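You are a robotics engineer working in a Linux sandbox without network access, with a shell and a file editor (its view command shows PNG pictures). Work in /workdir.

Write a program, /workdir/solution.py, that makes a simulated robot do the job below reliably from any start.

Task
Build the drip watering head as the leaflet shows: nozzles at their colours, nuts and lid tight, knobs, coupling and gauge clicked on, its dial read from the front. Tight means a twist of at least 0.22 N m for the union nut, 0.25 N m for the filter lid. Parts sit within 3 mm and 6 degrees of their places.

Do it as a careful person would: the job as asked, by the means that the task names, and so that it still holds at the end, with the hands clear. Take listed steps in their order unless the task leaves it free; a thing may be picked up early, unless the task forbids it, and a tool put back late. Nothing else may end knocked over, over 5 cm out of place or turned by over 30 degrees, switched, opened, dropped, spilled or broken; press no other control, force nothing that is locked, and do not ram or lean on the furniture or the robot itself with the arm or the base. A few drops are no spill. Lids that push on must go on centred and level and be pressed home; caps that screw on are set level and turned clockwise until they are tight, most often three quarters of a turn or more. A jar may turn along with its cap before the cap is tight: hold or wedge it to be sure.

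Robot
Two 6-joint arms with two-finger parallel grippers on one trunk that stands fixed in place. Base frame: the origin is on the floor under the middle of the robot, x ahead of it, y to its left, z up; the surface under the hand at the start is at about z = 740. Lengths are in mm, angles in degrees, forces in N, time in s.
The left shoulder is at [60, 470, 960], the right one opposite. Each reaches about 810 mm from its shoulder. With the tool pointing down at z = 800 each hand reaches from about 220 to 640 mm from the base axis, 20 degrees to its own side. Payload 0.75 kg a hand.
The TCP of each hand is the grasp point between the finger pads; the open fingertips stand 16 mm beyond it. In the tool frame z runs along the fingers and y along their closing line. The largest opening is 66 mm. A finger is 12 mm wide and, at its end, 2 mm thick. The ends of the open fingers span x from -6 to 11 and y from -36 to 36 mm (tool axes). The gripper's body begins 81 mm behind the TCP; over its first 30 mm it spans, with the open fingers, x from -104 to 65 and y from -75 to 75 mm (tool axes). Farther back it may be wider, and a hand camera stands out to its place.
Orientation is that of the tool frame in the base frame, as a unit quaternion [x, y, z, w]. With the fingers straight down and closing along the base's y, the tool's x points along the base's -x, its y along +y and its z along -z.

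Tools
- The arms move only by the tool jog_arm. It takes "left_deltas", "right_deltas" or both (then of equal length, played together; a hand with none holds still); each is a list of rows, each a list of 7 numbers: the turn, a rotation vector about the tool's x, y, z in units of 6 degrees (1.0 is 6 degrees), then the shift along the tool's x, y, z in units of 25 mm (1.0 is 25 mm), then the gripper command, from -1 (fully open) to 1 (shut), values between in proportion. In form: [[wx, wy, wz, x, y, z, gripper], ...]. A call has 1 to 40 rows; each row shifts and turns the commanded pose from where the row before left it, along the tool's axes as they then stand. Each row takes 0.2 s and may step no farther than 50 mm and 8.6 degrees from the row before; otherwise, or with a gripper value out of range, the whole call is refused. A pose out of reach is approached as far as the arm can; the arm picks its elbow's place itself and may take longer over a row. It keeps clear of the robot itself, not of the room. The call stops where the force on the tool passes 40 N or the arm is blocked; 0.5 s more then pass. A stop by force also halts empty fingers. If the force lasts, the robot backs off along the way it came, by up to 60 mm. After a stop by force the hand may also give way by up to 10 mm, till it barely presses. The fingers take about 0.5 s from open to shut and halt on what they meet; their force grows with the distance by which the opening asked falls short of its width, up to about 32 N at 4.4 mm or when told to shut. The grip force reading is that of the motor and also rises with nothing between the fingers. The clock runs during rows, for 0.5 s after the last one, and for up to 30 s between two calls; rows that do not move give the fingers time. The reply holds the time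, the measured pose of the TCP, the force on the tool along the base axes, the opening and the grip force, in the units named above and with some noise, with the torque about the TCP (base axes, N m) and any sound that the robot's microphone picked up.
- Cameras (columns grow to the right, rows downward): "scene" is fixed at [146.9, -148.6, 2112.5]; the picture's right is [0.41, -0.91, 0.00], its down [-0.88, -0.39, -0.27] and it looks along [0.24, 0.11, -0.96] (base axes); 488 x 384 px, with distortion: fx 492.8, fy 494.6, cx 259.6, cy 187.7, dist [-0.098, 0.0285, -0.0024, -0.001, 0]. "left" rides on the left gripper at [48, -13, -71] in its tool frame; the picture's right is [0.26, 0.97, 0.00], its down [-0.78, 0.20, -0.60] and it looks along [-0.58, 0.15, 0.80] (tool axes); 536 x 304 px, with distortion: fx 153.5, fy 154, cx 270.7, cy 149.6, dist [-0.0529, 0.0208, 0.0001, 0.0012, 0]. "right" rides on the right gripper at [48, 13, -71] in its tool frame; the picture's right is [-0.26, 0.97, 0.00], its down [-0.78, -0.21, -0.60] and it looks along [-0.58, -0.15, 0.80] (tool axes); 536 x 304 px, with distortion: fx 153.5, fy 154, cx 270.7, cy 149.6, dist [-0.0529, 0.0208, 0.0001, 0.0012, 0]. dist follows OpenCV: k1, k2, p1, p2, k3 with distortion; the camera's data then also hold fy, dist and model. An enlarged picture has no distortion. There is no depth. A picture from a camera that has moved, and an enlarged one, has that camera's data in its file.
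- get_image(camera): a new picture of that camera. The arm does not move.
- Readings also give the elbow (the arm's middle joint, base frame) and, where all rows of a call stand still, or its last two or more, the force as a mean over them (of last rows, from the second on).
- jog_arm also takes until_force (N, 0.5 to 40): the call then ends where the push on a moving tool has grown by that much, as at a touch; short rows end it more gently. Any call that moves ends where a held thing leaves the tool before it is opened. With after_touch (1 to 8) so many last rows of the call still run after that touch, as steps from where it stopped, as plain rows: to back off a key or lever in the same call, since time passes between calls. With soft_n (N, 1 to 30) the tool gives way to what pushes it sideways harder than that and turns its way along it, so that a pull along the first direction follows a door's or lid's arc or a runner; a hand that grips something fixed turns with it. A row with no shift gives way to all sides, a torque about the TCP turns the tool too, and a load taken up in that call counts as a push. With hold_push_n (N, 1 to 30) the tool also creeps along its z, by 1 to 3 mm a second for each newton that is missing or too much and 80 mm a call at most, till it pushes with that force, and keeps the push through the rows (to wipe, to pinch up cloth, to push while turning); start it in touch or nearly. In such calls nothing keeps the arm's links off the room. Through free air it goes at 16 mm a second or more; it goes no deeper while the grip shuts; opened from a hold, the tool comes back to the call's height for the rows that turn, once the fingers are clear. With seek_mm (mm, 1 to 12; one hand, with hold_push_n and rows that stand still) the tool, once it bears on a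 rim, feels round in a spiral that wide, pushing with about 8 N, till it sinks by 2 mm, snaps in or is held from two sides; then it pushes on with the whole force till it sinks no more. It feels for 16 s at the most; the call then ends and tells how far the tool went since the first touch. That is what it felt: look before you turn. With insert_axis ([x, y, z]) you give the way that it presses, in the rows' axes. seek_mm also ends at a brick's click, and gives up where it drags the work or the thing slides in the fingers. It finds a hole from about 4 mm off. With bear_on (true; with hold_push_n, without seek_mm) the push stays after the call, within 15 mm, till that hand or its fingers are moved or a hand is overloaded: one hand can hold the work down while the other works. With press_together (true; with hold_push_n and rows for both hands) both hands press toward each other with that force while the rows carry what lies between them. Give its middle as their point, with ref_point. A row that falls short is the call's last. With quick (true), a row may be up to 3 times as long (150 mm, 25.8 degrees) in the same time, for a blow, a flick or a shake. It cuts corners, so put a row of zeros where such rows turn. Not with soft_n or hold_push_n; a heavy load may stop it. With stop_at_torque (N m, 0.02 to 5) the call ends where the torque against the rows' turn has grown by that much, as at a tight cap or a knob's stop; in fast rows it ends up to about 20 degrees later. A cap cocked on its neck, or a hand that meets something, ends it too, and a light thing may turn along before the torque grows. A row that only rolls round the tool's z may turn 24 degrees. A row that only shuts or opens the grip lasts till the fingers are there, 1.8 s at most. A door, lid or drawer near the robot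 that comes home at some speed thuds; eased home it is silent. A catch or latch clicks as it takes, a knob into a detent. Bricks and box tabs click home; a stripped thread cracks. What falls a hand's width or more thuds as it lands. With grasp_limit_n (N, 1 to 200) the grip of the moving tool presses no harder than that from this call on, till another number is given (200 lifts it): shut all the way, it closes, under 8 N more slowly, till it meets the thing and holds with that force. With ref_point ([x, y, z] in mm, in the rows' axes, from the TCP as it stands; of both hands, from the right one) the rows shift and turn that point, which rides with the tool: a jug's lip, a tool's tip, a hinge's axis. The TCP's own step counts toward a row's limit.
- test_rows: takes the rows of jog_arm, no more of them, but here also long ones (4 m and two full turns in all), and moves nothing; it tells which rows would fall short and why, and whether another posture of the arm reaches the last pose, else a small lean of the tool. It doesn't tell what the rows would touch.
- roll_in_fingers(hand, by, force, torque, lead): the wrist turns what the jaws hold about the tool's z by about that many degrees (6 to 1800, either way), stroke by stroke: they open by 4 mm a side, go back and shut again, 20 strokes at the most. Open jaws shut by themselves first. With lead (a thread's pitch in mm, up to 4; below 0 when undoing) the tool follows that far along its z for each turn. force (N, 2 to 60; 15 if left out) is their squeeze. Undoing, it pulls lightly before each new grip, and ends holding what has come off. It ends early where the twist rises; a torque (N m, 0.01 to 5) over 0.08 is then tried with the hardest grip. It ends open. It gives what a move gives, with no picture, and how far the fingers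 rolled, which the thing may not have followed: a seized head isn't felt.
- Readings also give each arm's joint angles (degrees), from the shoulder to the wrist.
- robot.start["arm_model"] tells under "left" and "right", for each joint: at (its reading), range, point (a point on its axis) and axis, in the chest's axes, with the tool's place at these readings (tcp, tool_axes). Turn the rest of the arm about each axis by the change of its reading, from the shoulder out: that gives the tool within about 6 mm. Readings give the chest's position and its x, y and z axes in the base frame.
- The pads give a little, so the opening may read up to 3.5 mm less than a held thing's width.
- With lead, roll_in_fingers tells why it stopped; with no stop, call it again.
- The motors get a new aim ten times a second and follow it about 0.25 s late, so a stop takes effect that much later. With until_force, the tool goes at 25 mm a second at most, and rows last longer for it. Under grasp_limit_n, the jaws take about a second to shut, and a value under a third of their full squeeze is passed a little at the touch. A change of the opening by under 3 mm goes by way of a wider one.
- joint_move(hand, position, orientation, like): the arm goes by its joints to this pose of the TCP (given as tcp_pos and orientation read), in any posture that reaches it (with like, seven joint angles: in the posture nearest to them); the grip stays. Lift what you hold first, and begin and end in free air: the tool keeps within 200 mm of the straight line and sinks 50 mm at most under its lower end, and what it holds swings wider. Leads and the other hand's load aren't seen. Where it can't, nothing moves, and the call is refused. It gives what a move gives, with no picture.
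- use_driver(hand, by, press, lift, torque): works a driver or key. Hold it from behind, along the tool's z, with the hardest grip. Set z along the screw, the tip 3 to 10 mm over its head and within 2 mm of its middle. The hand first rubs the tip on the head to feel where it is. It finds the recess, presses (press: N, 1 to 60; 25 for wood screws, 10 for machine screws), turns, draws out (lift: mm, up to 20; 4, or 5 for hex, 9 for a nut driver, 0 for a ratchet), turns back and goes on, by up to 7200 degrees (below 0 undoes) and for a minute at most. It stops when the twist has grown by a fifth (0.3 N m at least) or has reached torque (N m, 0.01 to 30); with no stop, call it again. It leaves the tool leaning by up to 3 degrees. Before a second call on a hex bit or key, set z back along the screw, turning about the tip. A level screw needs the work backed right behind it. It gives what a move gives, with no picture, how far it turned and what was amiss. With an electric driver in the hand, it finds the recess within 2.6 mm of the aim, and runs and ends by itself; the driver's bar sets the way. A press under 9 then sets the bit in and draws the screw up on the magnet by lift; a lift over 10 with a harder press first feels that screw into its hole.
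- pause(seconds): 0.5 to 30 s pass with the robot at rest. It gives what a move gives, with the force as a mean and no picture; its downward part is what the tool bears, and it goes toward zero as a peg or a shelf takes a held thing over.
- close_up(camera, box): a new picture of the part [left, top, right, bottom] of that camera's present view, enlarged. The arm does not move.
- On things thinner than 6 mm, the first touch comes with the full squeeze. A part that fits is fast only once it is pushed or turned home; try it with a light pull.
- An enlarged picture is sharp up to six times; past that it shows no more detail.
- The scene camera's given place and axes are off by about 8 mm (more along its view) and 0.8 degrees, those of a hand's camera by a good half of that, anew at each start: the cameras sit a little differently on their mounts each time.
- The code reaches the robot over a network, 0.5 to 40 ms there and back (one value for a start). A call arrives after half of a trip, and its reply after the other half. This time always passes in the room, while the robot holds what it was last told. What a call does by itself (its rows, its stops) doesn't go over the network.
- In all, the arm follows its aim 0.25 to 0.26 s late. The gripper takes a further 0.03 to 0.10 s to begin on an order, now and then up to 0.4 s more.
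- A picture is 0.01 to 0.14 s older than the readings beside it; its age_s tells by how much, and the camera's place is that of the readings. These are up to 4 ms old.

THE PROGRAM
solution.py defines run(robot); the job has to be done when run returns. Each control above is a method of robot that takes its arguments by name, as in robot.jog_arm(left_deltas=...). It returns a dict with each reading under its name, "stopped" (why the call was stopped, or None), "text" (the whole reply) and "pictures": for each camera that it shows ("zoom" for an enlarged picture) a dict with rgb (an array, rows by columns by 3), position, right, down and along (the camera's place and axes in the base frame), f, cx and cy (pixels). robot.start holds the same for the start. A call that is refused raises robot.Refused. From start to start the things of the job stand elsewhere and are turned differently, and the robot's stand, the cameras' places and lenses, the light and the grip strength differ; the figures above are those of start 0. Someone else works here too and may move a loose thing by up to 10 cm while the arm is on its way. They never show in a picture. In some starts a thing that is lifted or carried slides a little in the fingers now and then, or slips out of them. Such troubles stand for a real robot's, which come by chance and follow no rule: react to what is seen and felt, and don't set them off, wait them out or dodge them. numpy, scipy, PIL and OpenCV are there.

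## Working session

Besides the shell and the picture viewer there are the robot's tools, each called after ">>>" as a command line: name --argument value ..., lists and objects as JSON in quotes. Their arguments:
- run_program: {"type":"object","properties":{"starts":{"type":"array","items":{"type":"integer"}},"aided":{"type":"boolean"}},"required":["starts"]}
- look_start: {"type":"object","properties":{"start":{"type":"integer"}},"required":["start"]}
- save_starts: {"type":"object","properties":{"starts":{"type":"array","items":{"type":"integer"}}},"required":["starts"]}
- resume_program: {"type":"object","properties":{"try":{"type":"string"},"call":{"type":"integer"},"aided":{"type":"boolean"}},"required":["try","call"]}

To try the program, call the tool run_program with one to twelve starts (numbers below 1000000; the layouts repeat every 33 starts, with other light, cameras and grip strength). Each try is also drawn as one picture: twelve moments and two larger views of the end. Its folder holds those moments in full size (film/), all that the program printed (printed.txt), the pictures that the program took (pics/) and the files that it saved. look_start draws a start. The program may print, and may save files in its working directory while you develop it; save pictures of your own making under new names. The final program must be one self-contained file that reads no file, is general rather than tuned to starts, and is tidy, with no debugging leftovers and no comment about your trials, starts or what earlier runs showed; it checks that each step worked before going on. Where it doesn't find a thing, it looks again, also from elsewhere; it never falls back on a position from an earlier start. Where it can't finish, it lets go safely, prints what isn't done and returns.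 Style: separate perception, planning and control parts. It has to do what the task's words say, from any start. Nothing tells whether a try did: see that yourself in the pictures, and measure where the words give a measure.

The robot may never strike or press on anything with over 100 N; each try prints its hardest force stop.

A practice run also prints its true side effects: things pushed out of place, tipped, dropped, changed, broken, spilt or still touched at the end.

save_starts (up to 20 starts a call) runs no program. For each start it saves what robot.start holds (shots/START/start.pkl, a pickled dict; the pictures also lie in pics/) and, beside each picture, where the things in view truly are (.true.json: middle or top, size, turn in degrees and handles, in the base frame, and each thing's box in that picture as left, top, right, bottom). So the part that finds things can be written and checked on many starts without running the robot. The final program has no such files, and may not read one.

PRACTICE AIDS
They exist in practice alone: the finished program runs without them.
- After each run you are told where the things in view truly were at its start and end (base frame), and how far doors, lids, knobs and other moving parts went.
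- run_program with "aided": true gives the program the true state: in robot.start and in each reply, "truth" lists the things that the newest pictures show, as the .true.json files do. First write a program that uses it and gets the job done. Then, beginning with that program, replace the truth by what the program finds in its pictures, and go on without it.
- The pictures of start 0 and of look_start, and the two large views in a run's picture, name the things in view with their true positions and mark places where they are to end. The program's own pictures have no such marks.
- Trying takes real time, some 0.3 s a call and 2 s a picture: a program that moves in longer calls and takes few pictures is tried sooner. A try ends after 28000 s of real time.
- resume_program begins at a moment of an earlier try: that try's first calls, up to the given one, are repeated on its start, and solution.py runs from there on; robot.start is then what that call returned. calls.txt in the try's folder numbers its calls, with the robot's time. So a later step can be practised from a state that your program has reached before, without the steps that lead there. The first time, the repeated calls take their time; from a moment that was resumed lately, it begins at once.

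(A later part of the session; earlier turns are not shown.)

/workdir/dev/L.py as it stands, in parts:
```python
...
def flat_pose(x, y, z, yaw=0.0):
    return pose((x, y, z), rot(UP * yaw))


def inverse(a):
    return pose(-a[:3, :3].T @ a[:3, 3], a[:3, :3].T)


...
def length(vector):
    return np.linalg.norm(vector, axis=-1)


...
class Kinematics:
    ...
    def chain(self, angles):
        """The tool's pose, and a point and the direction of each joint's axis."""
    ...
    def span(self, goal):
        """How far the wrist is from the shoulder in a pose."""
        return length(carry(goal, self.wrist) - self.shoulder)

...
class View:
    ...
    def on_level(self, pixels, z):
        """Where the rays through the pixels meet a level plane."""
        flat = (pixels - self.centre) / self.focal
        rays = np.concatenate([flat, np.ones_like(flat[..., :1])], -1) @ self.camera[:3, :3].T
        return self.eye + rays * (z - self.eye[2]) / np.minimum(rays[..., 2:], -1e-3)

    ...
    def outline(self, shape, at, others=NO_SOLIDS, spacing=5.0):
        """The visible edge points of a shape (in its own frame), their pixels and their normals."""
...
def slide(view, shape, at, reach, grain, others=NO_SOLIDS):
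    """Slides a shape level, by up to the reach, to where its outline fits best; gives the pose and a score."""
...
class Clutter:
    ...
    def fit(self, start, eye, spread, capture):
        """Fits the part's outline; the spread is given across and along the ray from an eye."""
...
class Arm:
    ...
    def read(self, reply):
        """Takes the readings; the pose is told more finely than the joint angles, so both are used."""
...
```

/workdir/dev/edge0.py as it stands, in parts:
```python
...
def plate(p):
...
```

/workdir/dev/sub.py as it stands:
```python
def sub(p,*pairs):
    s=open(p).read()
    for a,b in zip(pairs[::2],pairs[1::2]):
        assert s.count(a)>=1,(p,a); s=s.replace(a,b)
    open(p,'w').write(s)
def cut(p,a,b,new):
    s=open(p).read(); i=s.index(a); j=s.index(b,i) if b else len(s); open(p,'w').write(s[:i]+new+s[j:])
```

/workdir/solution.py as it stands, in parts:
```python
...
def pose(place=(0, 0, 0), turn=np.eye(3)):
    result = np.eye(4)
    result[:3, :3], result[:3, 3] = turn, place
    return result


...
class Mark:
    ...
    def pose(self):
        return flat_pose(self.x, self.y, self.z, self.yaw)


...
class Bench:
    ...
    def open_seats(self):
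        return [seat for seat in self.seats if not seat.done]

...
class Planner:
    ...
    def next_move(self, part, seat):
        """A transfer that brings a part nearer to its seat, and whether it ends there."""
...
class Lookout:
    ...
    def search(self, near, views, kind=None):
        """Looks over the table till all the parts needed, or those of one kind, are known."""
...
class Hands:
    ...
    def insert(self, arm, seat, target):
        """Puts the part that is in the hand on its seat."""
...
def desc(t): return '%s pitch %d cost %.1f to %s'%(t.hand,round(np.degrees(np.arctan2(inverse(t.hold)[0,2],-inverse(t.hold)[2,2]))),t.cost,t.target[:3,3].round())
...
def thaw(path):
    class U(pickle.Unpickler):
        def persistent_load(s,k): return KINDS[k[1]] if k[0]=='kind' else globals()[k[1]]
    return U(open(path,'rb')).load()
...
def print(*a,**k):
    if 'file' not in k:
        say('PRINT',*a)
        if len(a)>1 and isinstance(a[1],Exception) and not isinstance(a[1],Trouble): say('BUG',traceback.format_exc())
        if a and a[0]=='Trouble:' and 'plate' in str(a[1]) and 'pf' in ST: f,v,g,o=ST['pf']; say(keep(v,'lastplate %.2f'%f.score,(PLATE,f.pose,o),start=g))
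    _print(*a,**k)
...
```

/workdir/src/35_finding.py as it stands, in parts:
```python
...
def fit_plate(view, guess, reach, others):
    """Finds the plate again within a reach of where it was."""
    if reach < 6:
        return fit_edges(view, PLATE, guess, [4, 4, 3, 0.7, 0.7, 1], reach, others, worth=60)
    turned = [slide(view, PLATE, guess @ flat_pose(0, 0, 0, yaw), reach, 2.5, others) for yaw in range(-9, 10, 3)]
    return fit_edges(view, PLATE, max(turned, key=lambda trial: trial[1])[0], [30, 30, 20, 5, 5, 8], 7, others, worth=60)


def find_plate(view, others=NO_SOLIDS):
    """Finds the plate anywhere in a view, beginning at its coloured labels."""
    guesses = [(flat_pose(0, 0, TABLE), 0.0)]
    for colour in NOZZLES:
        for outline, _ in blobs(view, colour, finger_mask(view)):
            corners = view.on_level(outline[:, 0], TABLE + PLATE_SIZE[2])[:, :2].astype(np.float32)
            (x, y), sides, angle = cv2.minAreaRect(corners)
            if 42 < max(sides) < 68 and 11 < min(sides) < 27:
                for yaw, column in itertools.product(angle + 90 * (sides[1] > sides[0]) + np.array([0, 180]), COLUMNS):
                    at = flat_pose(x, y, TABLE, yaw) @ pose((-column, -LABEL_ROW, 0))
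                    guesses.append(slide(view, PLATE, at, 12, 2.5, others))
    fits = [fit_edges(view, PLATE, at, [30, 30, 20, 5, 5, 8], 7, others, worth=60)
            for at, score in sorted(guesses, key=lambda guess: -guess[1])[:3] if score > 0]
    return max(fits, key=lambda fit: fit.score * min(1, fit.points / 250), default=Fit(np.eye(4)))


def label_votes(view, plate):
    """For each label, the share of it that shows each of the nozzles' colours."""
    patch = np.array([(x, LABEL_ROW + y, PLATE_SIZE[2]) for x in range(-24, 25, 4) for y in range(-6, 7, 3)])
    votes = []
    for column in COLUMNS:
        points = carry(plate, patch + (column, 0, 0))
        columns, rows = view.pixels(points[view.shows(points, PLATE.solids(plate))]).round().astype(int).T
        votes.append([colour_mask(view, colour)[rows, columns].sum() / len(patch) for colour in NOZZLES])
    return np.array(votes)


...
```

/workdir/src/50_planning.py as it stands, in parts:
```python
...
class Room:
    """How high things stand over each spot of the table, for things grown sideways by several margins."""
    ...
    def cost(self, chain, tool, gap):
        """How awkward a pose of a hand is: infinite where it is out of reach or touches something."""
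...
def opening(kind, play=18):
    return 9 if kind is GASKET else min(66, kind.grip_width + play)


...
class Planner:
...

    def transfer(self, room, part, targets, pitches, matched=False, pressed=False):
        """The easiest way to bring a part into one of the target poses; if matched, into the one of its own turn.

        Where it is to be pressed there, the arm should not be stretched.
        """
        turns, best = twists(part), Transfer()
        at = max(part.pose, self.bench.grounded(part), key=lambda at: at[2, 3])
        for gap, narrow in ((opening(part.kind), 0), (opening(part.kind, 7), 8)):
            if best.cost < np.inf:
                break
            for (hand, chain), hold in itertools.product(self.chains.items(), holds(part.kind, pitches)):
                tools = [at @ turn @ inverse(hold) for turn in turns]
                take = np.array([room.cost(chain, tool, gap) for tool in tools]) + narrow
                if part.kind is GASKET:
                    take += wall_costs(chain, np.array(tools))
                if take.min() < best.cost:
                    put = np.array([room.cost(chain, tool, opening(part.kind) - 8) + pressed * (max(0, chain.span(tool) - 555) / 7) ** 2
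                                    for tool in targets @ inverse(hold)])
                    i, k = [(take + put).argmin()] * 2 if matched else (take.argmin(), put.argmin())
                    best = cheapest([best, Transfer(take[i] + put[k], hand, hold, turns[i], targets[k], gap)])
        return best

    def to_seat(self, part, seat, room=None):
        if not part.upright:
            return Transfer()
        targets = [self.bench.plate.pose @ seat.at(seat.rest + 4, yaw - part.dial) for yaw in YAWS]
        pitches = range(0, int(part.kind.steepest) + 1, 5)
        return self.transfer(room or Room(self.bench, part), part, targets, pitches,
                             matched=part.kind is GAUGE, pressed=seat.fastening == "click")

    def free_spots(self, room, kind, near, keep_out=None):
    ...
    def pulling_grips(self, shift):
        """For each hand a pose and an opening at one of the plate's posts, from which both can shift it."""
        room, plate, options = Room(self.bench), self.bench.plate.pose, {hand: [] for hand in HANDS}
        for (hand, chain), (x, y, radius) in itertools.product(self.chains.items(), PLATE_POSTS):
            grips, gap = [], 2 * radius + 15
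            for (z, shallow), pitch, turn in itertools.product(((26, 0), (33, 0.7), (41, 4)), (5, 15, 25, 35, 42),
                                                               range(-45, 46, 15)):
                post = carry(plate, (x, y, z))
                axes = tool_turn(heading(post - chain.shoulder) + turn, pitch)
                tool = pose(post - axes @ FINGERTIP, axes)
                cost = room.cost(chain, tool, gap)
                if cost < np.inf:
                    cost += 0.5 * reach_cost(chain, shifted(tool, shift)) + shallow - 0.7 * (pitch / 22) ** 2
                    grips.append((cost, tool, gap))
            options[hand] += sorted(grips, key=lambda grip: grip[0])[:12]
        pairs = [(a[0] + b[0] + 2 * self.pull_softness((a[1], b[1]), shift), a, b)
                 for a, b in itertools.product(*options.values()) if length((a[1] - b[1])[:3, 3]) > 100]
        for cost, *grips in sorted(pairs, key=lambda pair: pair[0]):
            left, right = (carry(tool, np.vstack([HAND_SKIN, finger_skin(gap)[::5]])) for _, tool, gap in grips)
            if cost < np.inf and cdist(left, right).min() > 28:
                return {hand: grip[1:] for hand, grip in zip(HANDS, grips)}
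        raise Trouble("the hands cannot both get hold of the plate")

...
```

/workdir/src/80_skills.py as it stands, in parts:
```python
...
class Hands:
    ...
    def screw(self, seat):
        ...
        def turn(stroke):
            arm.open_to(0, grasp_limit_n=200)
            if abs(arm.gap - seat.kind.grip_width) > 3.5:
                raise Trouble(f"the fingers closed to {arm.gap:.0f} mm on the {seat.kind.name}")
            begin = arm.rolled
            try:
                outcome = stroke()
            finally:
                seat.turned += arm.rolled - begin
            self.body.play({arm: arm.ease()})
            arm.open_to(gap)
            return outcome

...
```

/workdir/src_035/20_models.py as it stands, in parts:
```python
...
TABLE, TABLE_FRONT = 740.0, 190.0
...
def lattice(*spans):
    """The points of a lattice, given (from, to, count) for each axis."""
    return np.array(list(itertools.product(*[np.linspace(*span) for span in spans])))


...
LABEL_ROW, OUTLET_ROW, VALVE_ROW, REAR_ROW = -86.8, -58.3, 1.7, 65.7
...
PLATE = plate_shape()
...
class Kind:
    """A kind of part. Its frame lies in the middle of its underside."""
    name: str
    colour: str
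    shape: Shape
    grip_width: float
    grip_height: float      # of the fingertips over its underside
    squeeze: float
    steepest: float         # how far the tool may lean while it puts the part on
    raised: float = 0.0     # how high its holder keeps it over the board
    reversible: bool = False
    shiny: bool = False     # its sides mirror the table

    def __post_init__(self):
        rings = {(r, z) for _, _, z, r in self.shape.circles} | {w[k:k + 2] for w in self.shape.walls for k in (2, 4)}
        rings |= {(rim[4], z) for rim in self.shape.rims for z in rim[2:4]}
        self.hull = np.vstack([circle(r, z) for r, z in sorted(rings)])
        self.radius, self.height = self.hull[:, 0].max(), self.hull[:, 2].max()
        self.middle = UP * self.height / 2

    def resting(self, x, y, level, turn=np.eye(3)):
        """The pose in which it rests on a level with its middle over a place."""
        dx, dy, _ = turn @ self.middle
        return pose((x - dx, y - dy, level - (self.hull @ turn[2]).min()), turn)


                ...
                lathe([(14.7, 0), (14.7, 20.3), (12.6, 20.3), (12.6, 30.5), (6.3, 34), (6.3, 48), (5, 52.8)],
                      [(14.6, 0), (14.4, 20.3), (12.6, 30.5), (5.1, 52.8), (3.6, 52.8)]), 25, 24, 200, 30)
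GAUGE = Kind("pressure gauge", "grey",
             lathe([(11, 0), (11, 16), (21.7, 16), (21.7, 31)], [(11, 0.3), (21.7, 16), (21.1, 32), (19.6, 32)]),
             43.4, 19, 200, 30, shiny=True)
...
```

```bash
cd /workdir; cp -r src src_037; cat > /tmp/e.py <<'E'
exec(open('dev/sub.py').read())
cut('src/35_finding.py','def find_plate(view','def label_votes','''def find_plate(view, others):
    """Finds the plate anywhere in a view."""
    centres = view.on_level(lattice((0.2, 0.8, 6), (0.25, 0.75, 3)) * view.size, TABLE)
    rough = [slide(view, PLATE, flat_pose(*centre, yaw), 45, 3.5, others) for centre in centres for yaw in range(0, 360, 9)]
    finer = [slide(view, PLATE, at, 15, 3.5, others) for at, _ in sorted(rough, key=lambda guess: -guess[1])[:30]]
    finer.sort(key=lambda guess: -guess[1] * len(view.outline(PLATE, guess[0], others)[0]) ** 0.5)
    return max((fit_plate(view, at, 15, others) for at, _ in finer[:4]), key=lambda fit: fit.score * min(1, fit.points / 250))


''')
sub('src/20_models.py','(3.6, 52.8)]), 25, 24, 200, 30)','(3.6, 52.8)]), 25, 25, 200, 30, farthest=605)',
 '''    shiny: bool = False     # its sides mirror the table
''','''    shiny: bool = False     # its sides mirror the table
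    farthest: float = np.inf    # an arm that reaches farther gives way too much to push it on straight
''')
sub('src/50_planning.py','''    def transfer(self, room, part, targets, pitches, matched=False, pressed=False):
        """The easiest way to bring a part into one of the target poses; if matched, into the one of its own turn.

        Where it is to be pressed there, the arm should not be stretched.
        """
''','''    def transfer(self, room, part, targets, pitches, matched=False, farthest=np.inf):
        """The easiest way to bring a part into one of the target poses; if matched, into the one of its own turn."""
''',
'''                    put = np.array([room.cost(chain, tool, opening(part.kind) - 8) + pressed * (max(0, chain.span(tool) - 555) / 7) ** 2
                                    for tool in targets @ inverse(hold)])
''','''                    put = np.array([room.cost(chain, tool, opening(part.kind) - 8) for tool in targets @ inverse(hold)])
                    put += (max(0, length((targets[0][:3, 3] - chain.shoulder)[:2]) - farthest) / 10) ** 2
''',
'''        return self.transfer(room or Room(self.bench, part), part, targets, pitches,
                             matched=part.kind is GAUGE, pressed=seat.fastening == "click")
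''','''        return self.transfer(room or Room(self.bench, part), part, targets, pitches, part.kind is GAUGE, part.kind.farthest)
''',
'''            grips, gap = [], 2 * radius + 15
            for (z, shallow), pitch, turn in itertools.product(((26, 0), (33, 0.7), (41, 4)), (5, 15, 25, 35, 42),
                                                               range(-45, 46, 15)):
''','''            grips, gap = [], 2 * radius + 15
            heights = (26, 0), (33, 0.7), (41, 4 if y == OUTLET_ROW else 40)        # the other posts are short
            for (z, shallow), pitch, turn in itertools.product(heights, (5, 15, 25, 35, 42), range(-45, 46, 15)):
''')
sub('src/80_skills.py','if abs(arm.gap - seat.kind.grip_width) > 3.5:','if not -6 < arm.gap - seat.kind.grip_width < 3:')
E
python3 /tmp/e.py; ./build.sh dev; grep -n 'approach hose\|drag\|put_down' runs/037_start251/log.txt | cut -c1-170; ls dev
```

```text
2617 solution.py
34: 104.9  drag [-105.27    0.29    0.  ] Mark(x=np.float64(530.5365482905655), y=np.float64(49.419965230292874), z=740.0, yaw=np.float64(-89.16755305506639))
46: 143.9  dragged Mark(x=np.float64(427.6692874654625), y=np.float64(48.10960697550215), z=740.0, yaw=np.float64(-89.17967389768897))
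52: 162.4  drag [-120.1     2.92    0.  ] Mark(x=np.float64(430.0992101995293), y=np.float64(47.07859264058008), z=740.0, yaw=np.float64(-87.60225813236029))
66: 197.0  dragged Mark(x=np.float64(313.60754988310674), y=np.float64(50.501631312176585), z=740.0, yaw=np.float64(-87.48008748966362))
161: 518.4  approach hose coupling [ 544. -259.  774.] right pitch 25 cost 9.2 to [495.   0. 740.]
166: 532.6  approach hose coupling [ 501. -325.  775.] right pitch 0 cost 7.2 to [ 255. -160.  740.]
172: 548.0  put_down
174: 565.2  approach hose coupling [ 255. -161.  767.] left pitch 30 cost 7.1 to [378. 129. 789.]
176: 573.7  approach hose coupling [ 252. -165.  763.] right pitch 0 cost 6.1 to [ 295. -160.  740.]
183: 597.1  put_down
185: 613.5  approach hose coupling [ 295. -160.  766.] left pitch 30 cost 5.9 to [378. 129. 789.]
L.py
ba0.py
ba1.py
ba2.py
cal.pkl
cal1.py
cal2.py
d1.py
d2.py
d3.py
d4.py
d5.py
dbg.py
edge0.py
ex1.py
ex10r.py
ex11r.py
ex12r.py
ex13r.py
ex14r.py
ex15r.py
ex2.py
ex20.py
ex21.py
ex22.py
ex23.py
ex24.py
ex3.py
ex4.py
ex5.py
ex6.py
ex7.py
ex7r.py
ex8.py
ex9.py
ex9r.py
exlib.py
f0.py
f1.py
f2.py
f3.py
f3a.pkl
f3b.pkl
f4.py
f5.py
f6.py
f7.py
f8.py
fing1.py
fing2.py
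fing3.py
fing4.py
fr1.py
fr2.py
fr3.py
fr4.py
fr5.py
fr6.py
fr7.py
g1.py
kin0.py
lib.py
m1.png
m1.py
m2.png
m2.py
m3.png
m4.png
mont.py
mounts.pkl
n1.py
p1.py
par.pkl
par2.pkl
poses0.pkl
prof.py
rect.py
s1.py
s2.py
s3.py
s4.py
s5.py
sh.py
st1.py
st2.py
st3.py
sub.py
t.png
t1.py
t2.png
ta.png
tile.py
tmp.py
trace.py
v1.py
vv.py
w1.py
w2.py
w3.py
w4.py
wb.pkl
```

```bash
cd /workdir; export OMP_NUM_THREADS=1 OPENBLAS_NUM_THREADS=1; cat > dev/p2.py <<'E'
import os,glob,re,sys,time
os.makedirs('/tmp/w',exist_ok=True); os.chdir('/tmp/w'); sys.path.insert(0,'/workdir')
import solution as S, numpy as np
for d in sorted(glob.glob('/workdir/runs/037_start*')):
    m=re.search(r'===== hose coupling \S+ call (\d+)',open(d+'/log.txt').read())
    if not m: continue
    j=S.thaw(d+'/state%s.pkl'%m.group(1)); seat=j.bench.open_seats[0]; part=[p for p in j.bench.loose if p.kind is S.COUPLING][0]
    out=[]; t=time.time()
    for k in range(3):
        tr,last=j.planner.next_move(part,seat); out.append(S.desc(tr)+' r%d'%S.length((tr.target[:3,3]-j.planner.chains[tr.hand].shoulder)[:2]))
        if last: break
        part.pose=tr.target
    print(d[-3:],j.bench.plate.pose[:2,3].round(),round(j.bench.plate.yaw),' | '.join(out),'%.0fs'%(time.time()-t),flush=True)
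E
python3 dev/p2.py
```

```text
231 [314.  41.] -94 right pitch 0 cost 5.9 to [ 295. -160.  740.] r388 | left pitch 30 cost 5.8 to [385. 114. 789.] r482 2s
237 [325.  10.] -84 right pitch 25 cost 8.5 to [495.   0. 740.] r640 | left pitch 20 cost 4.6 to [382.  94. 789.] r494 2s
239 [316. -60.] -88 right pitch 10 cost 0.4 to [378.  21. 789.] r584 0s
246 [325.  41.] 1 right pitch 15 cost 1.0 to [246. 106. 789.] r605 0s
249 [338.  29.] -1 right pitch 15 cost 0.9 to [261.  96. 789.] r600 0s
250 [338.  -7.] -4 right pitch 5 cost 0.3 to [265.  64. 789.] r572 0s
251 [316.  48.] -87 right pitch 25 cost 9.0 to [495.   0. 740.] r640 | left pitch 20 cost 6.0 to [378. 129. 789.] r466 2s
252 [314.  39.] -85 right pitch 0 cost 7.1 to [ 295. -160.  740.] r389 | left pitch 30 cost 7.1 to [374. 122. 789.] r468 2s
258 [317.  40.] -89 right pitch 0 cost 5.8 to [ 295. -160.  740.] r389 | left pitch 30 cost 5.8 to [381. 119. 789.] r476 2s
263 [313. -13.] -88 right pitch 20 cost 5.0 to [375.  68. 789.] r623 0s
```

>>> run_program --starts '[280,281,283,265,266,267,268,269,271,273,274,275]'

```text
start 280: the program ran to its end; ended at 1776 s after 1229 calls; force stops 0; side effects: none; picture: runs/038_start280/film.png
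truly, at the start (base frame, mm): manifold plate middle [518.0, 40.0, 779.0], turned 13.0 degrees; rubber seal middle [440.0, 400.0, 757.0], turned -90.0 degrees; red nozzle middle [505.0, 330.0, 771.0], turned -90.0 degrees; rubber seal middle [440.0, 330.0, 757.0], turned -90.0 degrees; blue nozzle middle [505.0, 260.0, 771.0], turned -90.0 degrees; rubber seal middle [440.0, 260.0, 757.0], turned -90.0 degrees; yellow nozzle middle [505.0, 400.0, 771.0], turned -90.0 degrees; filter screen middle [349.0, -183.0, 754.0], turned 86.0 degrees; filter gasket middle [443.0, -260.0, 757.0], turned -90.0 degrees; union nut middle [565.0, 386.0, 756.0], turned 160.0 degrees; valve knob middle [643.0, 400.0, 758.0], turned -90.0 degrees; union nut middle [575.0, 330.0, 756.0], turned -90.0 degrees; valve knob middle [643.0, 330.0, 758.0], turned -90.0 degrees; union nut middle [579.0, 264.0, 756.0], turned 36.0 degrees; valve knob middle [640.0, 249.0, 758.0], turned 125.0 degrees; filter lid middle [534.0, -171.0, 763.0], turned -90.0 degrees
truly, at the end (base frame, mm): manifold plate middle [334.0, 1.0, 779.0], turned 10.0 degrees; rubber seal middle [421.0, -42.0, 788.0], turned -53.0 degrees; red nozzle middle [267.0, -70.0, 814.0], turned -147.0 degrees; rubber seal middle [345.0, -57.0, 788.0], turned -157.0 degrees; blue nozzle middle [344.0, -56.0, 814.0], turned -128.0 degrees; rubber seal middle [268.0, -71.0, 788.0], turned -134.0 degrees; yellow nozzle middle [421.0, -42.0, 814.0], turned -162.0 degrees; filter gasket middle [322.0, 65.0, 804.0], turned 18.0 degrees; union nut middle [421.0, -42.0, 796.0], turned 108.0 degrees; valve knob middle [410.0, 17.0, 798.0], turned -140.0 degrees; union nut middle [344.0, -56.0, 796.0], turned -155.0 degrees; valve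 knob middle [334.0, 3.0, 798.0], turned -141.0 degrees; union nut middle [268.0, -70.0, 796.0], turned -46.0 degrees; valve knob middle [257.0, -11.0, 798.0], turned 79.0 degrees; filter lid middle [322.0, 66.0, 821.0], turned -82.0 degrees; hose coupling middle [245.0, 51.0, 812.0], turned -52.0 degrees
Trouble: stopped in row 1 (right hand): the held thing left the tool; the commanded pose is now the measured one

start 281: the program ran to its end; ended at 1648 s after 1106 calls; force stops 0; side effects: none; picture: runs/038_start281/film.png
truly, at the start (base frame, mm): manifold plate middle [527.0, 96.0, 779.0], turned 94.0 degrees; rubber seal middle [485.0, 453.0, 757.0], turned -90.0 degrees; red nozzle middle [550.0, 384.0, 771.0], turned -90.0 degrees; rubber seal middle [485.0, 383.0, 757.0], turned -90.0 degrees; blue nozzle middle [551.0, 314.0, 771.0], turned -90.0 degrees; rubber seal middle [486.0, 313.0, 757.0], turned -90.0 degrees; yellow nozzle middle [550.0, 454.0, 771.0], turned -90.0 degrees; filter screen middle [647.0, -263.0, 772.0], turned -50.0 degrees; filter gasket middle [499.0, -222.0, 757.0], turned -88.0 degrees; union nut middle [620.0, 459.0, 756.0], turned -90.0 degrees; valve knob middle [688.0, 455.0, 758.0], turned -90.0 degrees; union nut middle [630.0, 370.0, 756.0], turned 44.0 degrees; valve knob middle [688.0, 385.0, 758.0], turned -90.0 degrees; union nut middle [621.0, 309.0, 756.0], turned -90.0 degrees; valve knob middle [689.0, 315.0, 758.0], turned -90.0 degrees; filter lid middle [594.0, -123.0, 763.0], turned 158.0 degrees
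truly, at the end (base frame, mm): manifold plate middle [322.0, 95.0, 779.0], turned 96.0 degrees; blue nozzle middle [379.0, 100.0, 814.0], turned -133.0 degrees; yellow nozzle middle [372.0, 178.0, 814.0], turned -131.0 degrees; filter gasket middle [257.0, 88.0, 804.0], turned -89.0 degrees; union nut middle [372.0, 178.0, 796.0], turned -141.0 degrees; valve knob middle [312.0, 172.0, 798.0], turned -174.0 degrees; union nut middle [379.0, 101.0, 796.0], turned -12.0 degrees; valve knob middle [320.0, 95.0, 798.0], turned -85.0 degrees; union nut middle [387.0, 23.0, 796.0], turned -159.0 degrees; valve knob middle [327.0, 17.0, 798.0], turned -175.0 degrees; filter lid middle [256.0, 88.0, 821.0], turned -172.0 degrees; hose coupling middle [264.0, 11.0, 813.0], turned -79.0 degrees; pressure gauge middle [248.0, 166.0, 802.0], turned 95.0 degrees; parts board middle [580.0, 384.0, 749.0], turned -90.0 degrees; parts board middle [578.0, -198.0, 749.0], turned -88.0 degrees
Trouble: the fingers closed to 0 mm on the filter gasket
Trouble: the fingers closed to 0 mm on the filter gasket
Trouble: the fingers closed to 0 mm on the filter gasket

start 283: the program ran to its end; ended at 1512 s after 1013 calls; force stops 0; side effects: none; picture: runs/038_start283/film.png
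truly, at the start (base frame, mm): manifold plate middle [406.0, -71.0, 779.0], turned -1.0 degrees; rubber seal middle [440.0, 300.0, 757.0], turned -90.0 degrees; red nozzle middle [505.0, 230.0, 771.0], turned -90.0 degrees; rubber seal middle [440.0, 230.0, 757.0], turned -90.0 degrees; blue nozzle middle [505.0, 160.0, 771.0], turned -90.0 degrees; rubber seal middle [440.0, 160.0, 757.0], turned -90.0 degrees; yellow nozzle middle [505.0, 300.0, 771.0], turned -90.0 degrees; filter screen middle [505.0, -212.0, 772.0], turned -86.0 degrees; filter gasket middle [455.0, -360.0, 757.0], turned -90.0 degrees; union nut middle [579.0, 287.0, 756.0], turned -61.0 degrees; valve knob middle [643.0, 300.0, 758.0], turned -90.0 degrees; union nut middle [557.0, 211.0, 756.0], turned -161.0 degrees; valve knob middle [657.0, 227.0, 758.0], turned -58.0 degrees; union nut middle [575.0, 155.0, 756.0], turned -90.0 degrees; valve knob middle [643.0, 160.0, 758.0], turned -90.0 degrees; filter lid middle [545.0, -270.0, 763.0], turned -90.0 degrees
truly, at the end (base frame, mm): manifold plate middle [326.0, -21.0, 779.0], turned -1.0 degrees; rubber seal middle [403.0, -82.0, 788.0], turned -88.0 degrees; red nozzle middle [247.0, -78.0, 814.0], turned -139.0 degrees; rubber seal middle [325.0, -79.0, 788.0], turned -126.0 degrees; blue nozzle middle [325.0, -79.0, 814.0], turned -124.0 degrees; rubber seal middle [247.0, -77.0, 788.0], turned -124.0 degrees; yellow nozzle middle [403.0, -81.0, 814.0], turned -168.0 degrees; filter screen middle [327.0, 46.0, 806.0], turned -57.0 degrees; filter gasket middle [327.0, 44.0, 804.0], turned 0.0 degrees; union nut middle [403.0, -81.0, 796.0], turned -135.0 degrees; valve knob middle [404.0, -21.0, 798.0], turned -137.0 degrees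; union nut middle [247.0, -78.0, 796.0], turned 121.0 degrees; valve knob middle [326.0, -19.0, 798.0], turned -29.0 degrees; union nut middle [325.0, -79.0, 796.0], turned -150.0 degrees; valve knob middle [248.0, -18.0, 798.0], turned -151.0 degrees; filter lid middle [327.0, 45.0, 821.0], turned -68.0 degrees
Trouble: the filter lid is not seen any more

start 265: the program ran to its end; ended at 1408 s after 955 calls; force stops 0; side effects: none; picture: runs/038_start265/film.png
truly, at the start (base frame, mm): manifold plate middle [435.0, 94.0, 779.0], turned 166.0 degrees; rubber seal middle [490.0, 450.0, 757.0], turned -90.0 degrees; red nozzle middle [555.0, 380.0, 771.0], turned -90.0 degrees; rubber seal middle [490.0, 380.0, 757.0], turned -90.0 degrees; blue nozzle middle [555.0, 310.0, 771.0], turned -90.0 degrees; rubber seal middle [490.0, 310.0, 757.0], turned -90.0 degrees; yellow nozzle middle [555.0, 450.0, 771.0], turned -90.0 degrees; filter screen middle [650.0, -81.0, 772.0], turned 143.0 degrees; filter gasket middle [495.0, -221.0, 757.0], turned -86.0 degrees; union nut middle [625.0, 455.0, 756.0], turned -90.0 degrees; valve knob middle [693.0, 450.0, 758.0], turned -90.0 degrees; union nut middle [643.0, 396.0, 756.0], turned -172.0 degrees; valve knob middle [693.0, 380.0, 758.0], turned -90.0 degrees; union nut middle [625.0, 305.0, 756.0], turned -90.0 degrees; valve knob middle [693.0, 310.0, 758.0], turned -90.0 degrees; filter lid middle [578.0, -125.0, 763.0], turned -86.0 degrees
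truly, at the end (base frame, mm): manifold plate middle [357.0, 92.0, 779.0], turned 166.0 degrees; red nozzle middle [446.0, 131.0, 814.0], turned -120.0 degrees; blue nozzle middle [370.0, 148.0, 814.0], turned -123.0 degrees; rubber seal middle [447.0, 130.0, 788.0], turned -105.0 degrees; yellow nozzle middle [295.0, 166.0, 814.0], turned -151.0 degrees; filter gasket middle [342.0, 28.0, 804.0], turned -37.0 degrees; union nut middle [295.0, 167.0, 796.0], turned -160.0 degrees; valve knob middle [281.0, 109.0, 798.0], turned -133.0 degrees; union nut middle [371.0, 149.0, 796.0], turned 131.0 degrees; valve knob middle [357.0, 90.0, 798.0], turned -134.0 degrees; union nut middle [447.0, 130.0, 796.0], turned 171.0 degrees; valve knob middle [432.0, 72.0, 798.0], turned -118.0 degrees; filter lid middle [342.0, 28.0, 821.0], turned -59.0 degrees; hose coupling middle [417.0, 10.0, 813.0], turned -69.0 degrees; pressure gauge middle [266.0, 46.0, 802.0], turned 167.0 degrees; parts board middle [585.0, 380.0, 749.0], turned -90.0 degrees

start 266: the program ran to its end; ended at 1722 s after 1167 calls; force stops 0; side effects: none; picture: runs/038_start266/film.png
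truly, at the start (base frame, mm): manifold plate middle [541.0, 46.0, 779.0], turned -97.0 degrees; rubber seal middle [440.0, 400.0, 757.0], turned -90.0 degrees; red nozzle middle [505.0, 330.0, 771.0], turned -90.0 degrees; rubber seal middle [440.0, 330.0, 757.0], turned -90.0 degrees; blue nozzle middle [505.0, 260.0, 771.0], turned -90.0 degrees; rubber seal middle [440.0, 260.0, 757.0], turned -90.0 degrees; yellow nozzle middle [505.0, 400.0, 771.0], turned -90.0 degrees; filter screen middle [580.0, -333.0, 772.0], turned 160.0 degrees; filter gasket middle [449.0, -266.0, 757.0], turned -87.0 degrees; union nut middle [574.0, 422.0, 756.0], turned -45.0 degrees; valve knob middle [643.0, 400.0, 758.0], turned -90.0 degrees; union nut middle [571.0, 344.0, 756.0], turned -156.0 degrees; valve knob middle [643.0, 330.0, 758.0], turned -90.0 degrees; union nut middle [575.0, 255.0, 756.0], turned -90.0 degrees; valve knob middle [643.0, 260.0, 758.0], turned -90.0 degrees; filter lid middle [534.0, -171.0, 763.0], turned -87.0 degrees
truly, at the end (base frame, mm): manifold plate middle [312.0, 39.0, 779.0], turned -97.0 degrees; red nozzle middle [264.0, 123.0, 814.0], turned -132.0 degrees; blue nozzle middle [254.0, 46.0, 814.0], turned -129.0 degrees; rubber seal middle [263.0, 124.0, 788.0], turned -124.0 degrees; yellow nozzle middle [244.0, -32.0, 814.0], turned -147.0 degrees; filter gasket middle [377.0, 31.0, 804.0], turned -176.0 degrees; union nut middle [244.0, -31.0, 796.0], turned -126.0 degrees; valve knob middle [304.0, -39.0, 798.0], turned -157.0 degrees; union nut middle [254.0, 46.0, 796.0], turned 139.0 degrees; valve knob middle [314.0, 39.0, 798.0], turned -127.0 degrees; union nut middle [264.0, 123.0, 796.0], turned -141.0 degrees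; valve knob middle [323.0, 116.0, 798.0], turned -127.0 degrees; filter lid middle [377.0, 31.0, 821.0], turned -85.0 degrees; hose coupling middle [387.0, 108.0, 812.0], turned -44.0 degrees; pressure gauge middle [367.0, -47.0, 802.0], turned -98.0 degrees; parts board middle [535.0, 330.0, 749.0], turned -90.0 degrees
Trouble: stopped in row 4 (right hand): the held thing left the tool; the commanded pose is now the measured one
Trouble: the fingers closed to 0 mm on the filter gasket
Trouble: the fingers closed to 0 mm on the filter gasket
Trouble: the hose coupling is not seen any more

start 267: the program ran to its end; ended at 1665 s after 1160 calls; force stops 0; side effects: none; picture: runs/038_start267/film.png
truly, at the start (base frame, mm): manifold plate middle [506.0, 44.0, 779.0], turned -96.0 degrees; rubber seal middle [440.0, 400.0, 757.0], turned -90.0 degrees; red nozzle middle [505.0, 330.0, 771.0], turned -90.0 degrees; rubber seal middle [440.0, 330.0, 757.0], turned -90.0 degrees; blue nozzle middle [505.0, 260.0, 771.0], turned -90.0 degrees; rubber seal middle [440.0, 260.0, 757.0], turned -90.0 degrees; yellow nozzle middle [505.0, 400.0, 771.0], turned -90.0 degrees; filter screen middle [408.0, -143.0, 772.0], turned -26.0 degrees; filter gasket middle [455.0, -260.0, 757.0], turned -90.0 degrees; union nut middle [575.0, 405.0, 756.0], turned -90.0 degrees; valve knob middle [643.0, 400.0, 758.0], turned -90.0 degrees; union nut middle [575.0, 330.0, 756.0], turned -90.0 degrees; valve knob middle [643.0, 330.0, 758.0], turned -90.0 degrees; union nut middle [575.0, 255.0, 756.0], turned -90.0 degrees; valve knob middle [661.0, 251.0, 758.0], turned 171.0 degrees; filter lid middle [545.0, -170.0, 763.0], turned -90.0 degrees
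truly, at the end (base frame, mm): manifold plate middle [325.0, 37.0, 779.0], turned -99.0 degrees; rubber seal middle [255.0, -31.0, 788.0], turned -142.0 degrees; rubber seal middle [269.0, 46.0, 788.0], turned -142.0 degrees; blue nozzle middle [268.0, 47.0, 814.0], turned -134.0 degrees; rubber seal middle [281.0, 123.0, 788.0], turned -124.0 degrees; yellow nozzle middle [255.0, -30.0, 814.0], turned -151.0 degrees; filter screen middle [391.0, 27.0, 806.0], turned -21.0 degrees; filter gasket middle [390.0, 28.0, 804.0], turned -101.0 degrees; union nut middle [255.0, -30.0, 796.0], turned -175.0 degrees; valve knob middle [314.0, -40.0, 798.0], turned -160.0 degrees; union nut middle [268.0, 47.0, 796.0], turned -159.0 degrees; valve knob middle [327.0, 37.0, 798.0], turned -130.0 degrees; union nut middle [281.0, 124.0, 796.0], turned -130.0 degrees; valve knob middle [340.0, 114.0, 798.0], turned 161.0 degrees; filter lid middle [390.0, 26.0, 821.0], turned -75.0 degrees; hose coupling middle [403.0, 104.0, 813.0], turned 80.0 degrees
Trouble: stopped in row 6 (left hand): the held thing left the tool; the commanded pose is now the measured one
Trouble: the fingers closed to 0 mm on the hose coupling
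Trouble: the fingers closed to 28 mm on the hose coupling

start 268: the program ran to its end; ended at 1590 s after 1038 calls; force stops 0; side effects: none; picture: runs/038_start268/film.png
truly, at the start (base frame, mm): manifold plate middle [532.0, -44.0, 779.0], turned -89.0 degrees; rubber seal middle [440.0, 300.0, 757.0], turned -90.0 degrees; red nozzle middle [505.0, 230.0, 771.0], turned -90.0 degrees; rubber seal middle [440.0, 230.0, 757.0], turned -90.0 degrees; blue nozzle middle [505.0, 160.0, 771.0], turned -90.0 degrees; rubber seal middle [440.0, 160.0, 757.0], turned -90.0 degrees; yellow nozzle middle [505.0, 300.0, 771.0], turned -90.0 degrees; filter screen middle [429.0, -425.0, 772.0], turned 55.0 degrees; filter gasket middle [423.0, -362.0, 757.0], turned -83.0 degrees; union nut middle [575.0, 305.0, 756.0], turned -90.0 degrees; valve knob middle [643.0, 300.0, 758.0], turned -90.0 degrees; union nut middle [576.0, 213.0, 756.0], turned -118.0 degrees; valve knob middle [643.0, 230.0, 758.0], turned -90.0 degrees; union nut middle [575.0, 155.0, 756.0], turned -90.0 degrees; valve knob middle [633.0, 179.0, 758.0], turned -162.0 degrees; filter lid middle [502.0, -262.0, 763.0], turned -83.0 degrees
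truly, at the end (base frame, mm): manifold plate middle [314.0, -42.0, 779.0], turned -88.0 degrees; red nozzle middle [253.0, 34.0, 814.0], turned -136.0 degrees; rubber seal middle [255.0, -45.0, 788.0], turned -142.0 degrees; blue nozzle middle [256.0, -44.0, 814.0], turned -135.0 degrees; rubber seal middle [252.0, 34.0, 788.0], turned -121.0 degrees; yellow nozzle middle [259.0, -122.0, 814.0], turned -164.0 degrees; filter screen middle [380.0, -40.0, 806.0], turned 103.0 degrees; filter gasket middle [381.0, -40.0, 804.0], turned -55.0 degrees; union nut middle [259.0, -122.0, 796.0], turned -131.0 degrees; valve knob middle [319.0, -120.0, 798.0], turned -148.0 degrees; union nut middle [256.0, -45.0, 796.0], turned -175.0 degrees; valve knob middle [316.0, -42.0, 798.0], turned -133.0 degrees; union nut middle [253.0, 33.0, 796.0], turned -162.0 degrees; valve knob middle [313.0, 36.0, 798.0], turned 155.0 degrees; filter lid middle [380.0, -40.0, 821.0], turned -2.0 degrees; hose coupling middle [377.0, 38.0, 812.0], turned -36.0 degrees
Trouble: the union nut is not seen any more

start 269: the program ran to its end; ended at 506 s after 300 calls; force stops 0; side effects: none; picture: runs/038_start269/film.png
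truly, at the start (base frame, mm): manifold plate middle [563.0, 39.0, 779.0], turned -89.0 degrees; rubber seal middle [440.0, 400.0, 757.0], turned -90.0 degrees; red nozzle middle [505.0, 330.0, 771.0], turned -90.0 degrees; rubber seal middle [440.0, 330.0, 757.0], turned -90.0 degrees; blue nozzle middle [505.0, 260.0, 771.0], turned -90.0 degrees; rubber seal middle [440.0, 260.0, 757.0], turned -90.0 degrees; yellow nozzle middle [505.0, 400.0, 771.0], turned -90.0 degrees; filter screen middle [308.0, -200.0, 764.0], turned -153.0 degrees; filter gasket middle [455.0, -260.0, 757.0], turned -90.0 degrees; union nut middle [575.0, 405.0, 756.0], turned -90.0 degrees; valve knob middle [643.0, 400.0, 758.0], turned -90.0 degrees; union nut middle [575.0, 330.0, 756.0], turned -90.0 degrees; valve knob middle [643.0, 330.0, 758.0], turned -90.0 degrees; union nut middle [575.0, 255.0, 756.0], turned -90.0 degrees; valve knob middle [643.0, 260.0, 758.0], turned -90.0 degrees; filter lid middle [545.0, -170.0, 763.0], turned -90.0 degrees
truly, at the end (base frame, mm): manifold plate middle [312.0, 34.0, 779.0], turned -91.0 degrees; rubber seal middle [440.0, 400.0, 757.0], turned -90.0 degrees; red nozzle middle [505.0, 330.0, 771.0], turned -90.0 degrees; rubber seal middle [440.0, 330.0, 757.0], turned -90.0 degrees; blue nozzle middle [505.0, 260.0, 771.0], turned -90.0 degrees; rubber seal middle [440.0, 260.0, 757.0], turned -90.0 degrees; yellow nozzle middle [505.0, 400.0, 771.0], turned -90.0 degrees; filter screen middle [379.0, 33.0, 806.0], turned -139.0 degrees; filter gasket middle [378.0, 28.0, 815.0], turned -80.0 degrees; union nut middle [575.0, 405.0, 756.0], turned -90.0 degrees; valve knob middle [643.0, 400.0, 758.0], turned -90.0 degrees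; union nut middle [575.0, 330.0, 756.0], turned -90.0 degrees; valve knob middle [643.0, 330.0, 758.0], turned -90.0 degrees; union nut middle [575.0, 255.0, 756.0], turned -90.0 degrees; valve knob middle [643.0, 260.0, 758.0], turned -90.0 degrees; filter lid middle [545.0, -171.0, 763.0], turned -90.0 degrees
Trouble: stopped in row 3 (right hand): the held thing left the tool; the commanded pose is now the measured one
Trouble: the filter gasket is not seen in its place
Trouble: no way to take the filter gasket at [381.  27. 815.]
Trouble: no way to take the filter gasket at [381.  27. 815.]
Trouble: no way to take the filter gasket at [381.  27. 815.]
Trouble: no way to take the filter gasket at [381.  27. 815.]
Trouble: no way to take the filter gasket at [381.  27. 815.]
Trouble: no way to take the filter gasket at [381.  27. 815.]
Trouble: no way to take the filter gasket at [381.  27. 815.]
Trouble: no way to take the filter gasket at [381.  27. 815.]
Not done: filter gasket
Not done: filter lid
Not done: hose coupling
Not done: pressure gauge
Not done: valve knob
Not done: valve knob
Not done: valve knob
Not done: rubber seal
Not done: rubber seal
Not done: rubber seal
Not done: red nozzle
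Not done: blue nozzle
Not done: yellow nozzle
Not done: union nut
Not done: union nut
Not done: union nut

start 271: the program ran to its end; ended at 1550 s after 1082 calls; force stops 0; side effects: none; picture: runs/038_start271/film.png
truly, at the start (base frame, mm): manifold plate middle [510.0, 101.0, 779.0], turned -166.0 degrees; rubber seal middle [440.0, 450.0, 757.0], turned -90.0 degrees; red nozzle middle [505.0, 380.0, 771.0], turned -90.0 degrees; rubber seal middle [440.0, 380.0, 757.0], turned -90.0 degrees; blue nozzle middle [505.0, 310.0, 771.0], turned -90.0 degrees; rubber seal middle [440.0, 310.0, 757.0], turned -90.0 degrees; yellow nozzle middle [505.0, 450.0, 771.0], turned -90.0 degrees; filter screen middle [623.0, -86.0, 772.0], turned 14.0 degrees; filter gasket middle [448.0, -210.0, 757.0], turned -89.0 degrees; union nut middle [575.0, 455.0, 756.0], turned -90.0 degrees; valve knob middle [643.0, 450.0, 758.0], turned -90.0 degrees; union nut middle [575.0, 380.0, 756.0], turned -90.0 degrees; valve knob middle [662.0, 399.0, 758.0], turned -110.0 degrees; union nut middle [575.0, 305.0, 756.0], turned -90.0 degrees; valve knob middle [658.0, 317.0, 758.0], turned 35.0 degrees; filter lid middle [537.0, -119.0, 763.0], turned -89.0 degrees
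truly, at the end (base frame, mm): manifold plate middle [345.0, 60.0, 779.0], turned -163.0 degrees; rubber seal middle [253.0, 92.0, 788.0], turned -148.0 degrees; red nozzle middle [402.0, 138.0, 814.0], turned -120.0 degrees; rubber seal middle [328.0, 115.0, 788.0], turned -132.0 degrees; blue nozzle middle [328.0, 115.0, 814.0], turned -135.0 degrees; rubber seal middle [402.0, 138.0, 788.0], turned -117.0 degrees; yellow nozzle middle [253.0, 92.0, 814.0], turned -150.0 degrees; filter gasket middle [364.0, -4.0, 804.0], turned -49.0 degrees; union nut middle [253.0, 92.0, 796.0], turned -178.0 degrees; valve knob middle [271.0, 35.0, 798.0], turned -148.0 degrees; union nut middle [328.0, 115.0, 796.0], turned -149.0 degrees; valve knob middle [346.0, 58.0, 798.0], turned -167.0 degrees; union nut middle [402.0, 139.0, 796.0], turned -147.0 degrees; valve knob middle [420.0, 81.0, 798.0], turned 5.0 degrees; filter lid middle [365.0, -3.0, 821.0], turned -79.0 degrees; hose coupling middle [439.0, 20.0, 813.0], turned -74.0 degrees
Trouble: the fingers closed to 1 mm on the filter gasket

start 273: the program ran to its end; ended at 1552 s after 1045 calls; force stops 0; side effects: none; picture: runs/038_start273/film.png
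truly, at the start (base frame, mm): manifold plate middle [533.0, -52.0, 779.0], turned -91.0 degrees; rubber seal middle [440.0, 300.0, 757.0], turned -90.0 degrees; red nozzle middle [505.0, 230.0, 771.0], turned -90.0 degrees; rubber seal middle [440.0, 230.0, 757.0], turned -90.0 degrees; blue nozzle middle [505.0, 160.0, 771.0], turned -90.0 degrees; rubber seal middle [440.0, 160.0, 757.0], turned -90.0 degrees; yellow nozzle middle [505.0, 300.0, 771.0], turned -90.0 degrees; filter screen middle [564.0, -211.0, 772.0], turned -23.0 degrees; filter gasket middle [448.0, -355.0, 757.0], turned -94.0 degrees; union nut middle [577.0, 289.0, 756.0], turned -28.0 degrees; valve knob middle [643.0, 300.0, 758.0], turned -90.0 degrees; union nut middle [575.0, 230.0, 756.0], turned -90.0 degrees; valve knob middle [643.0, 230.0, 758.0], turned -90.0 degrees; union nut middle [575.0, 155.0, 756.0], turned -90.0 degrees; valve knob middle [625.0, 171.0, 758.0], turned 31.0 degrees; filter lid middle [544.0, -271.0, 763.0], turned -94.0 degrees
truly, at the end (base frame, mm): manifold plate middle [325.0, -33.0, 779.0], turned -96.0 degrees; rubber seal middle [259.0, -104.0, 788.0], turned -160.0 degrees; red nozzle middle [275.0, 52.0, 814.0], turned -129.0 degrees; rubber seal middle [267.0, -27.0, 788.0], turned -136.0 degrees; blue nozzle middle [267.0, -26.0, 814.0], turned -130.0 degrees; rubber seal middle [276.0, 52.0, 788.0], turned -113.0 degrees; yellow nozzle middle [259.0, -104.0, 814.0], turned -145.0 degrees; filter gasket middle [391.0, -39.0, 804.0], turned -52.0 degrees; union nut middle [259.0, -104.0, 796.0], turned -95.0 degrees; valve knob middle [318.0, -110.0, 798.0], turned -142.0 degrees; union nut middle [267.0, -26.0, 796.0], turned -142.0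 degrees; valve knob middle [327.0, -33.0, 798.0], turned -126.0 degrees; union nut middle [276.0, 51.0, 796.0], turned 177.0 degrees; filter lid middle [391.0, -40.0, 821.0], turned -76.0 degrees; pressure gauge middle [382.0, -117.0, 802.0], turned -96.0 degrees; parts board middle [529.0, -340.0, 749.0], turned -94.0 degrees
Trouble: stopped in row 5 (left hand): the held thing left the tool; the commanded pose is now the measured one
Trouble: stopped in row 5 (left hand): the held thing left the tool; the commanded pose is now the measured one

start 274: the program ran to its end; ended at 1733 s after 1169 calls; force stops 0; side effects: none; picture: runs/038_start274/film.png
truly, at the start (base frame, mm): manifold plate middle [513.0, -6.0, 779.0], turned -95.0 degrees; rubber seal middle [490.0, 350.0, 757.0], turned -90.0 degrees; red nozzle middle [555.0, 280.0, 771.0], turned -90.0 degrees; rubber seal middle [490.0, 280.0, 757.0], turned -90.0 degrees; blue nozzle middle [555.0, 210.0, 771.0], turned -90.0 degrees; rubber seal middle [490.0, 210.0, 757.0], turned -90.0 degrees; yellow nozzle middle [555.0, 350.0, 771.0], turned -90.0 degrees; filter screen middle [287.0, -171.0, 764.0], turned 85.0 degrees; filter gasket middle [505.0, -310.0, 757.0], turned -90.0 degrees; union nut middle [636.0, 338.0, 756.0], turned 125.0 degrees; valve knob middle [694.0, 362.0, 758.0], turned -19.0 degrees; union nut middle [625.0, 280.0, 756.0], turned -90.0 degrees; valve knob middle [693.0, 280.0, 758.0], turned -90.0 degrees; union nut middle [625.0, 205.0, 756.0], turned -90.0 degrees; valve knob middle [693.0, 220.0, 758.0], turned 114.0 degrees; filter lid middle [595.0, -220.0, 763.0], turned -90.0 degrees
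truly, at the end (base frame, mm): manifold plate middle [319.0, -13.0, 779.0], turned -98.0 degrees; rubber seal middle [251.0, -83.0, 788.0], turned -111.0 degrees; rubber seal middle [263.0, -5.0, 788.0], turned -134.0 degrees; blue nozzle middle [262.0, -5.0, 814.0], turned -128.0 degrees; rubber seal middle [273.0, 72.0, 788.0], turned -136.0 degrees; yellow nozzle middle [251.0, -82.0, 814.0], turned -148.0 degrees; filter gasket middle [384.0, -22.0, 804.0], turned -82.0 degrees; union nut middle [251.0, -82.0, 796.0], turned 55.0 degrees; valve knob middle [310.0, -90.0, 798.0], turned -72.0 degrees; union nut middle [262.0, -5.0, 796.0], turned -95.0 degrees; valve knob middle [321.0, -13.0, 798.0], turned -113.0 degrees; union nut middle [273.0, 72.0, 796.0], turned 2.0 degrees; valve knob middle [332.0, 64.0, 798.0], turned -179.0 degrees; filter lid middle [385.0, -22.0, 821.0], turned -73.0 degrees; hose coupling middle [396.0, 55.0, 813.0], turned 7.0 degrees; pressure gauge middle [374.0, -99.0, 802.0], turned -98.0 degrees
Trouble: the filter screen is not seen any more

start 275: the program ran to its end; ended at 1405 s after 980 calls; force stops 0; side effects: none; picture: runs/038_start275/film.png
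truly, at the start (base frame, mm): manifold plate middle [394.0, 100.0, 779.0], turned -94.0 degrees; rubber seal middle [440.0, 455.0, 757.0], turned -91.0 degrees; red nozzle middle [504.0, 384.0, 771.0], turned -91.0 degrees; rubber seal middle [439.0, 385.0, 757.0], turned -91.0 degrees; blue nozzle middle [504.0, 314.0, 771.0], turned -91.0 degrees; rubber seal middle [439.0, 315.0, 757.0], turned -91.0 degrees; yellow nozzle middle [505.0, 454.0, 771.0], turned -91.0 degrees; filter screen middle [599.0, 183.0, 764.0], turned 169.0 degrees; filter gasket middle [430.0, -209.0, 757.0], turned -87.0 degrees; union nut middle [575.0, 459.0, 756.0], turned -91.0 degrees; valve knob middle [643.0, 453.0, 758.0], turned -91.0 degrees; union nut middle [574.0, 384.0, 756.0], turned -91.0 degrees; valve knob middle [650.0, 395.0, 758.0], turned -117.0 degrees; union nut middle [574.0, 309.0, 756.0], turned -91.0 degrees; valve knob middle [660.0, 308.0, 758.0], turned 141.0 degrees; filter lid middle [514.0, -114.0, 763.0], turned -87.0 degrees
truly, at the end (base frame, mm): manifold plate middle [393.0, 101.0, 779.0], turned -94.0 degrees; rubber seal middle [330.0, 27.0, 788.0], turned -156.0 degrees; red nozzle middle [340.0, 183.0, 814.0], turned -127.0 degrees; rubber seal middle [335.0, 105.0, 788.0], turned -127.0 degrees; blue nozzle middle [335.0, 104.0, 814.0], turned -126.0 degrees; rubber seal middle [341.0, 182.0, 788.0], turned -118.0 degrees; yellow nozzle middle [330.0, 27.0, 814.0], turned -158.0 degrees; filter gasket middle [458.0, 96.0, 804.0], turned -8.0 degrees; union nut middle [329.0, 27.0, 796.0], turned -167.0 degrees; valve knob middle [389.0, 23.0, 798.0], turned -140.0 degrees; union nut middle [335.0, 105.0, 796.0], turned -141.0 degrees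; valve knob middle [395.0, 101.0, 798.0], turned -166.0 degrees; union nut middle [340.0, 183.0, 796.0], turned -138.0 degrees; valve knob middle [400.0, 178.0, 798.0], turned 121.0 degrees; filter lid middle [459.0, 96.0, 821.0], turned -124.0 degrees; hose coupling middle [464.0, 174.0, 813.0], turned -26.0 degrees
```

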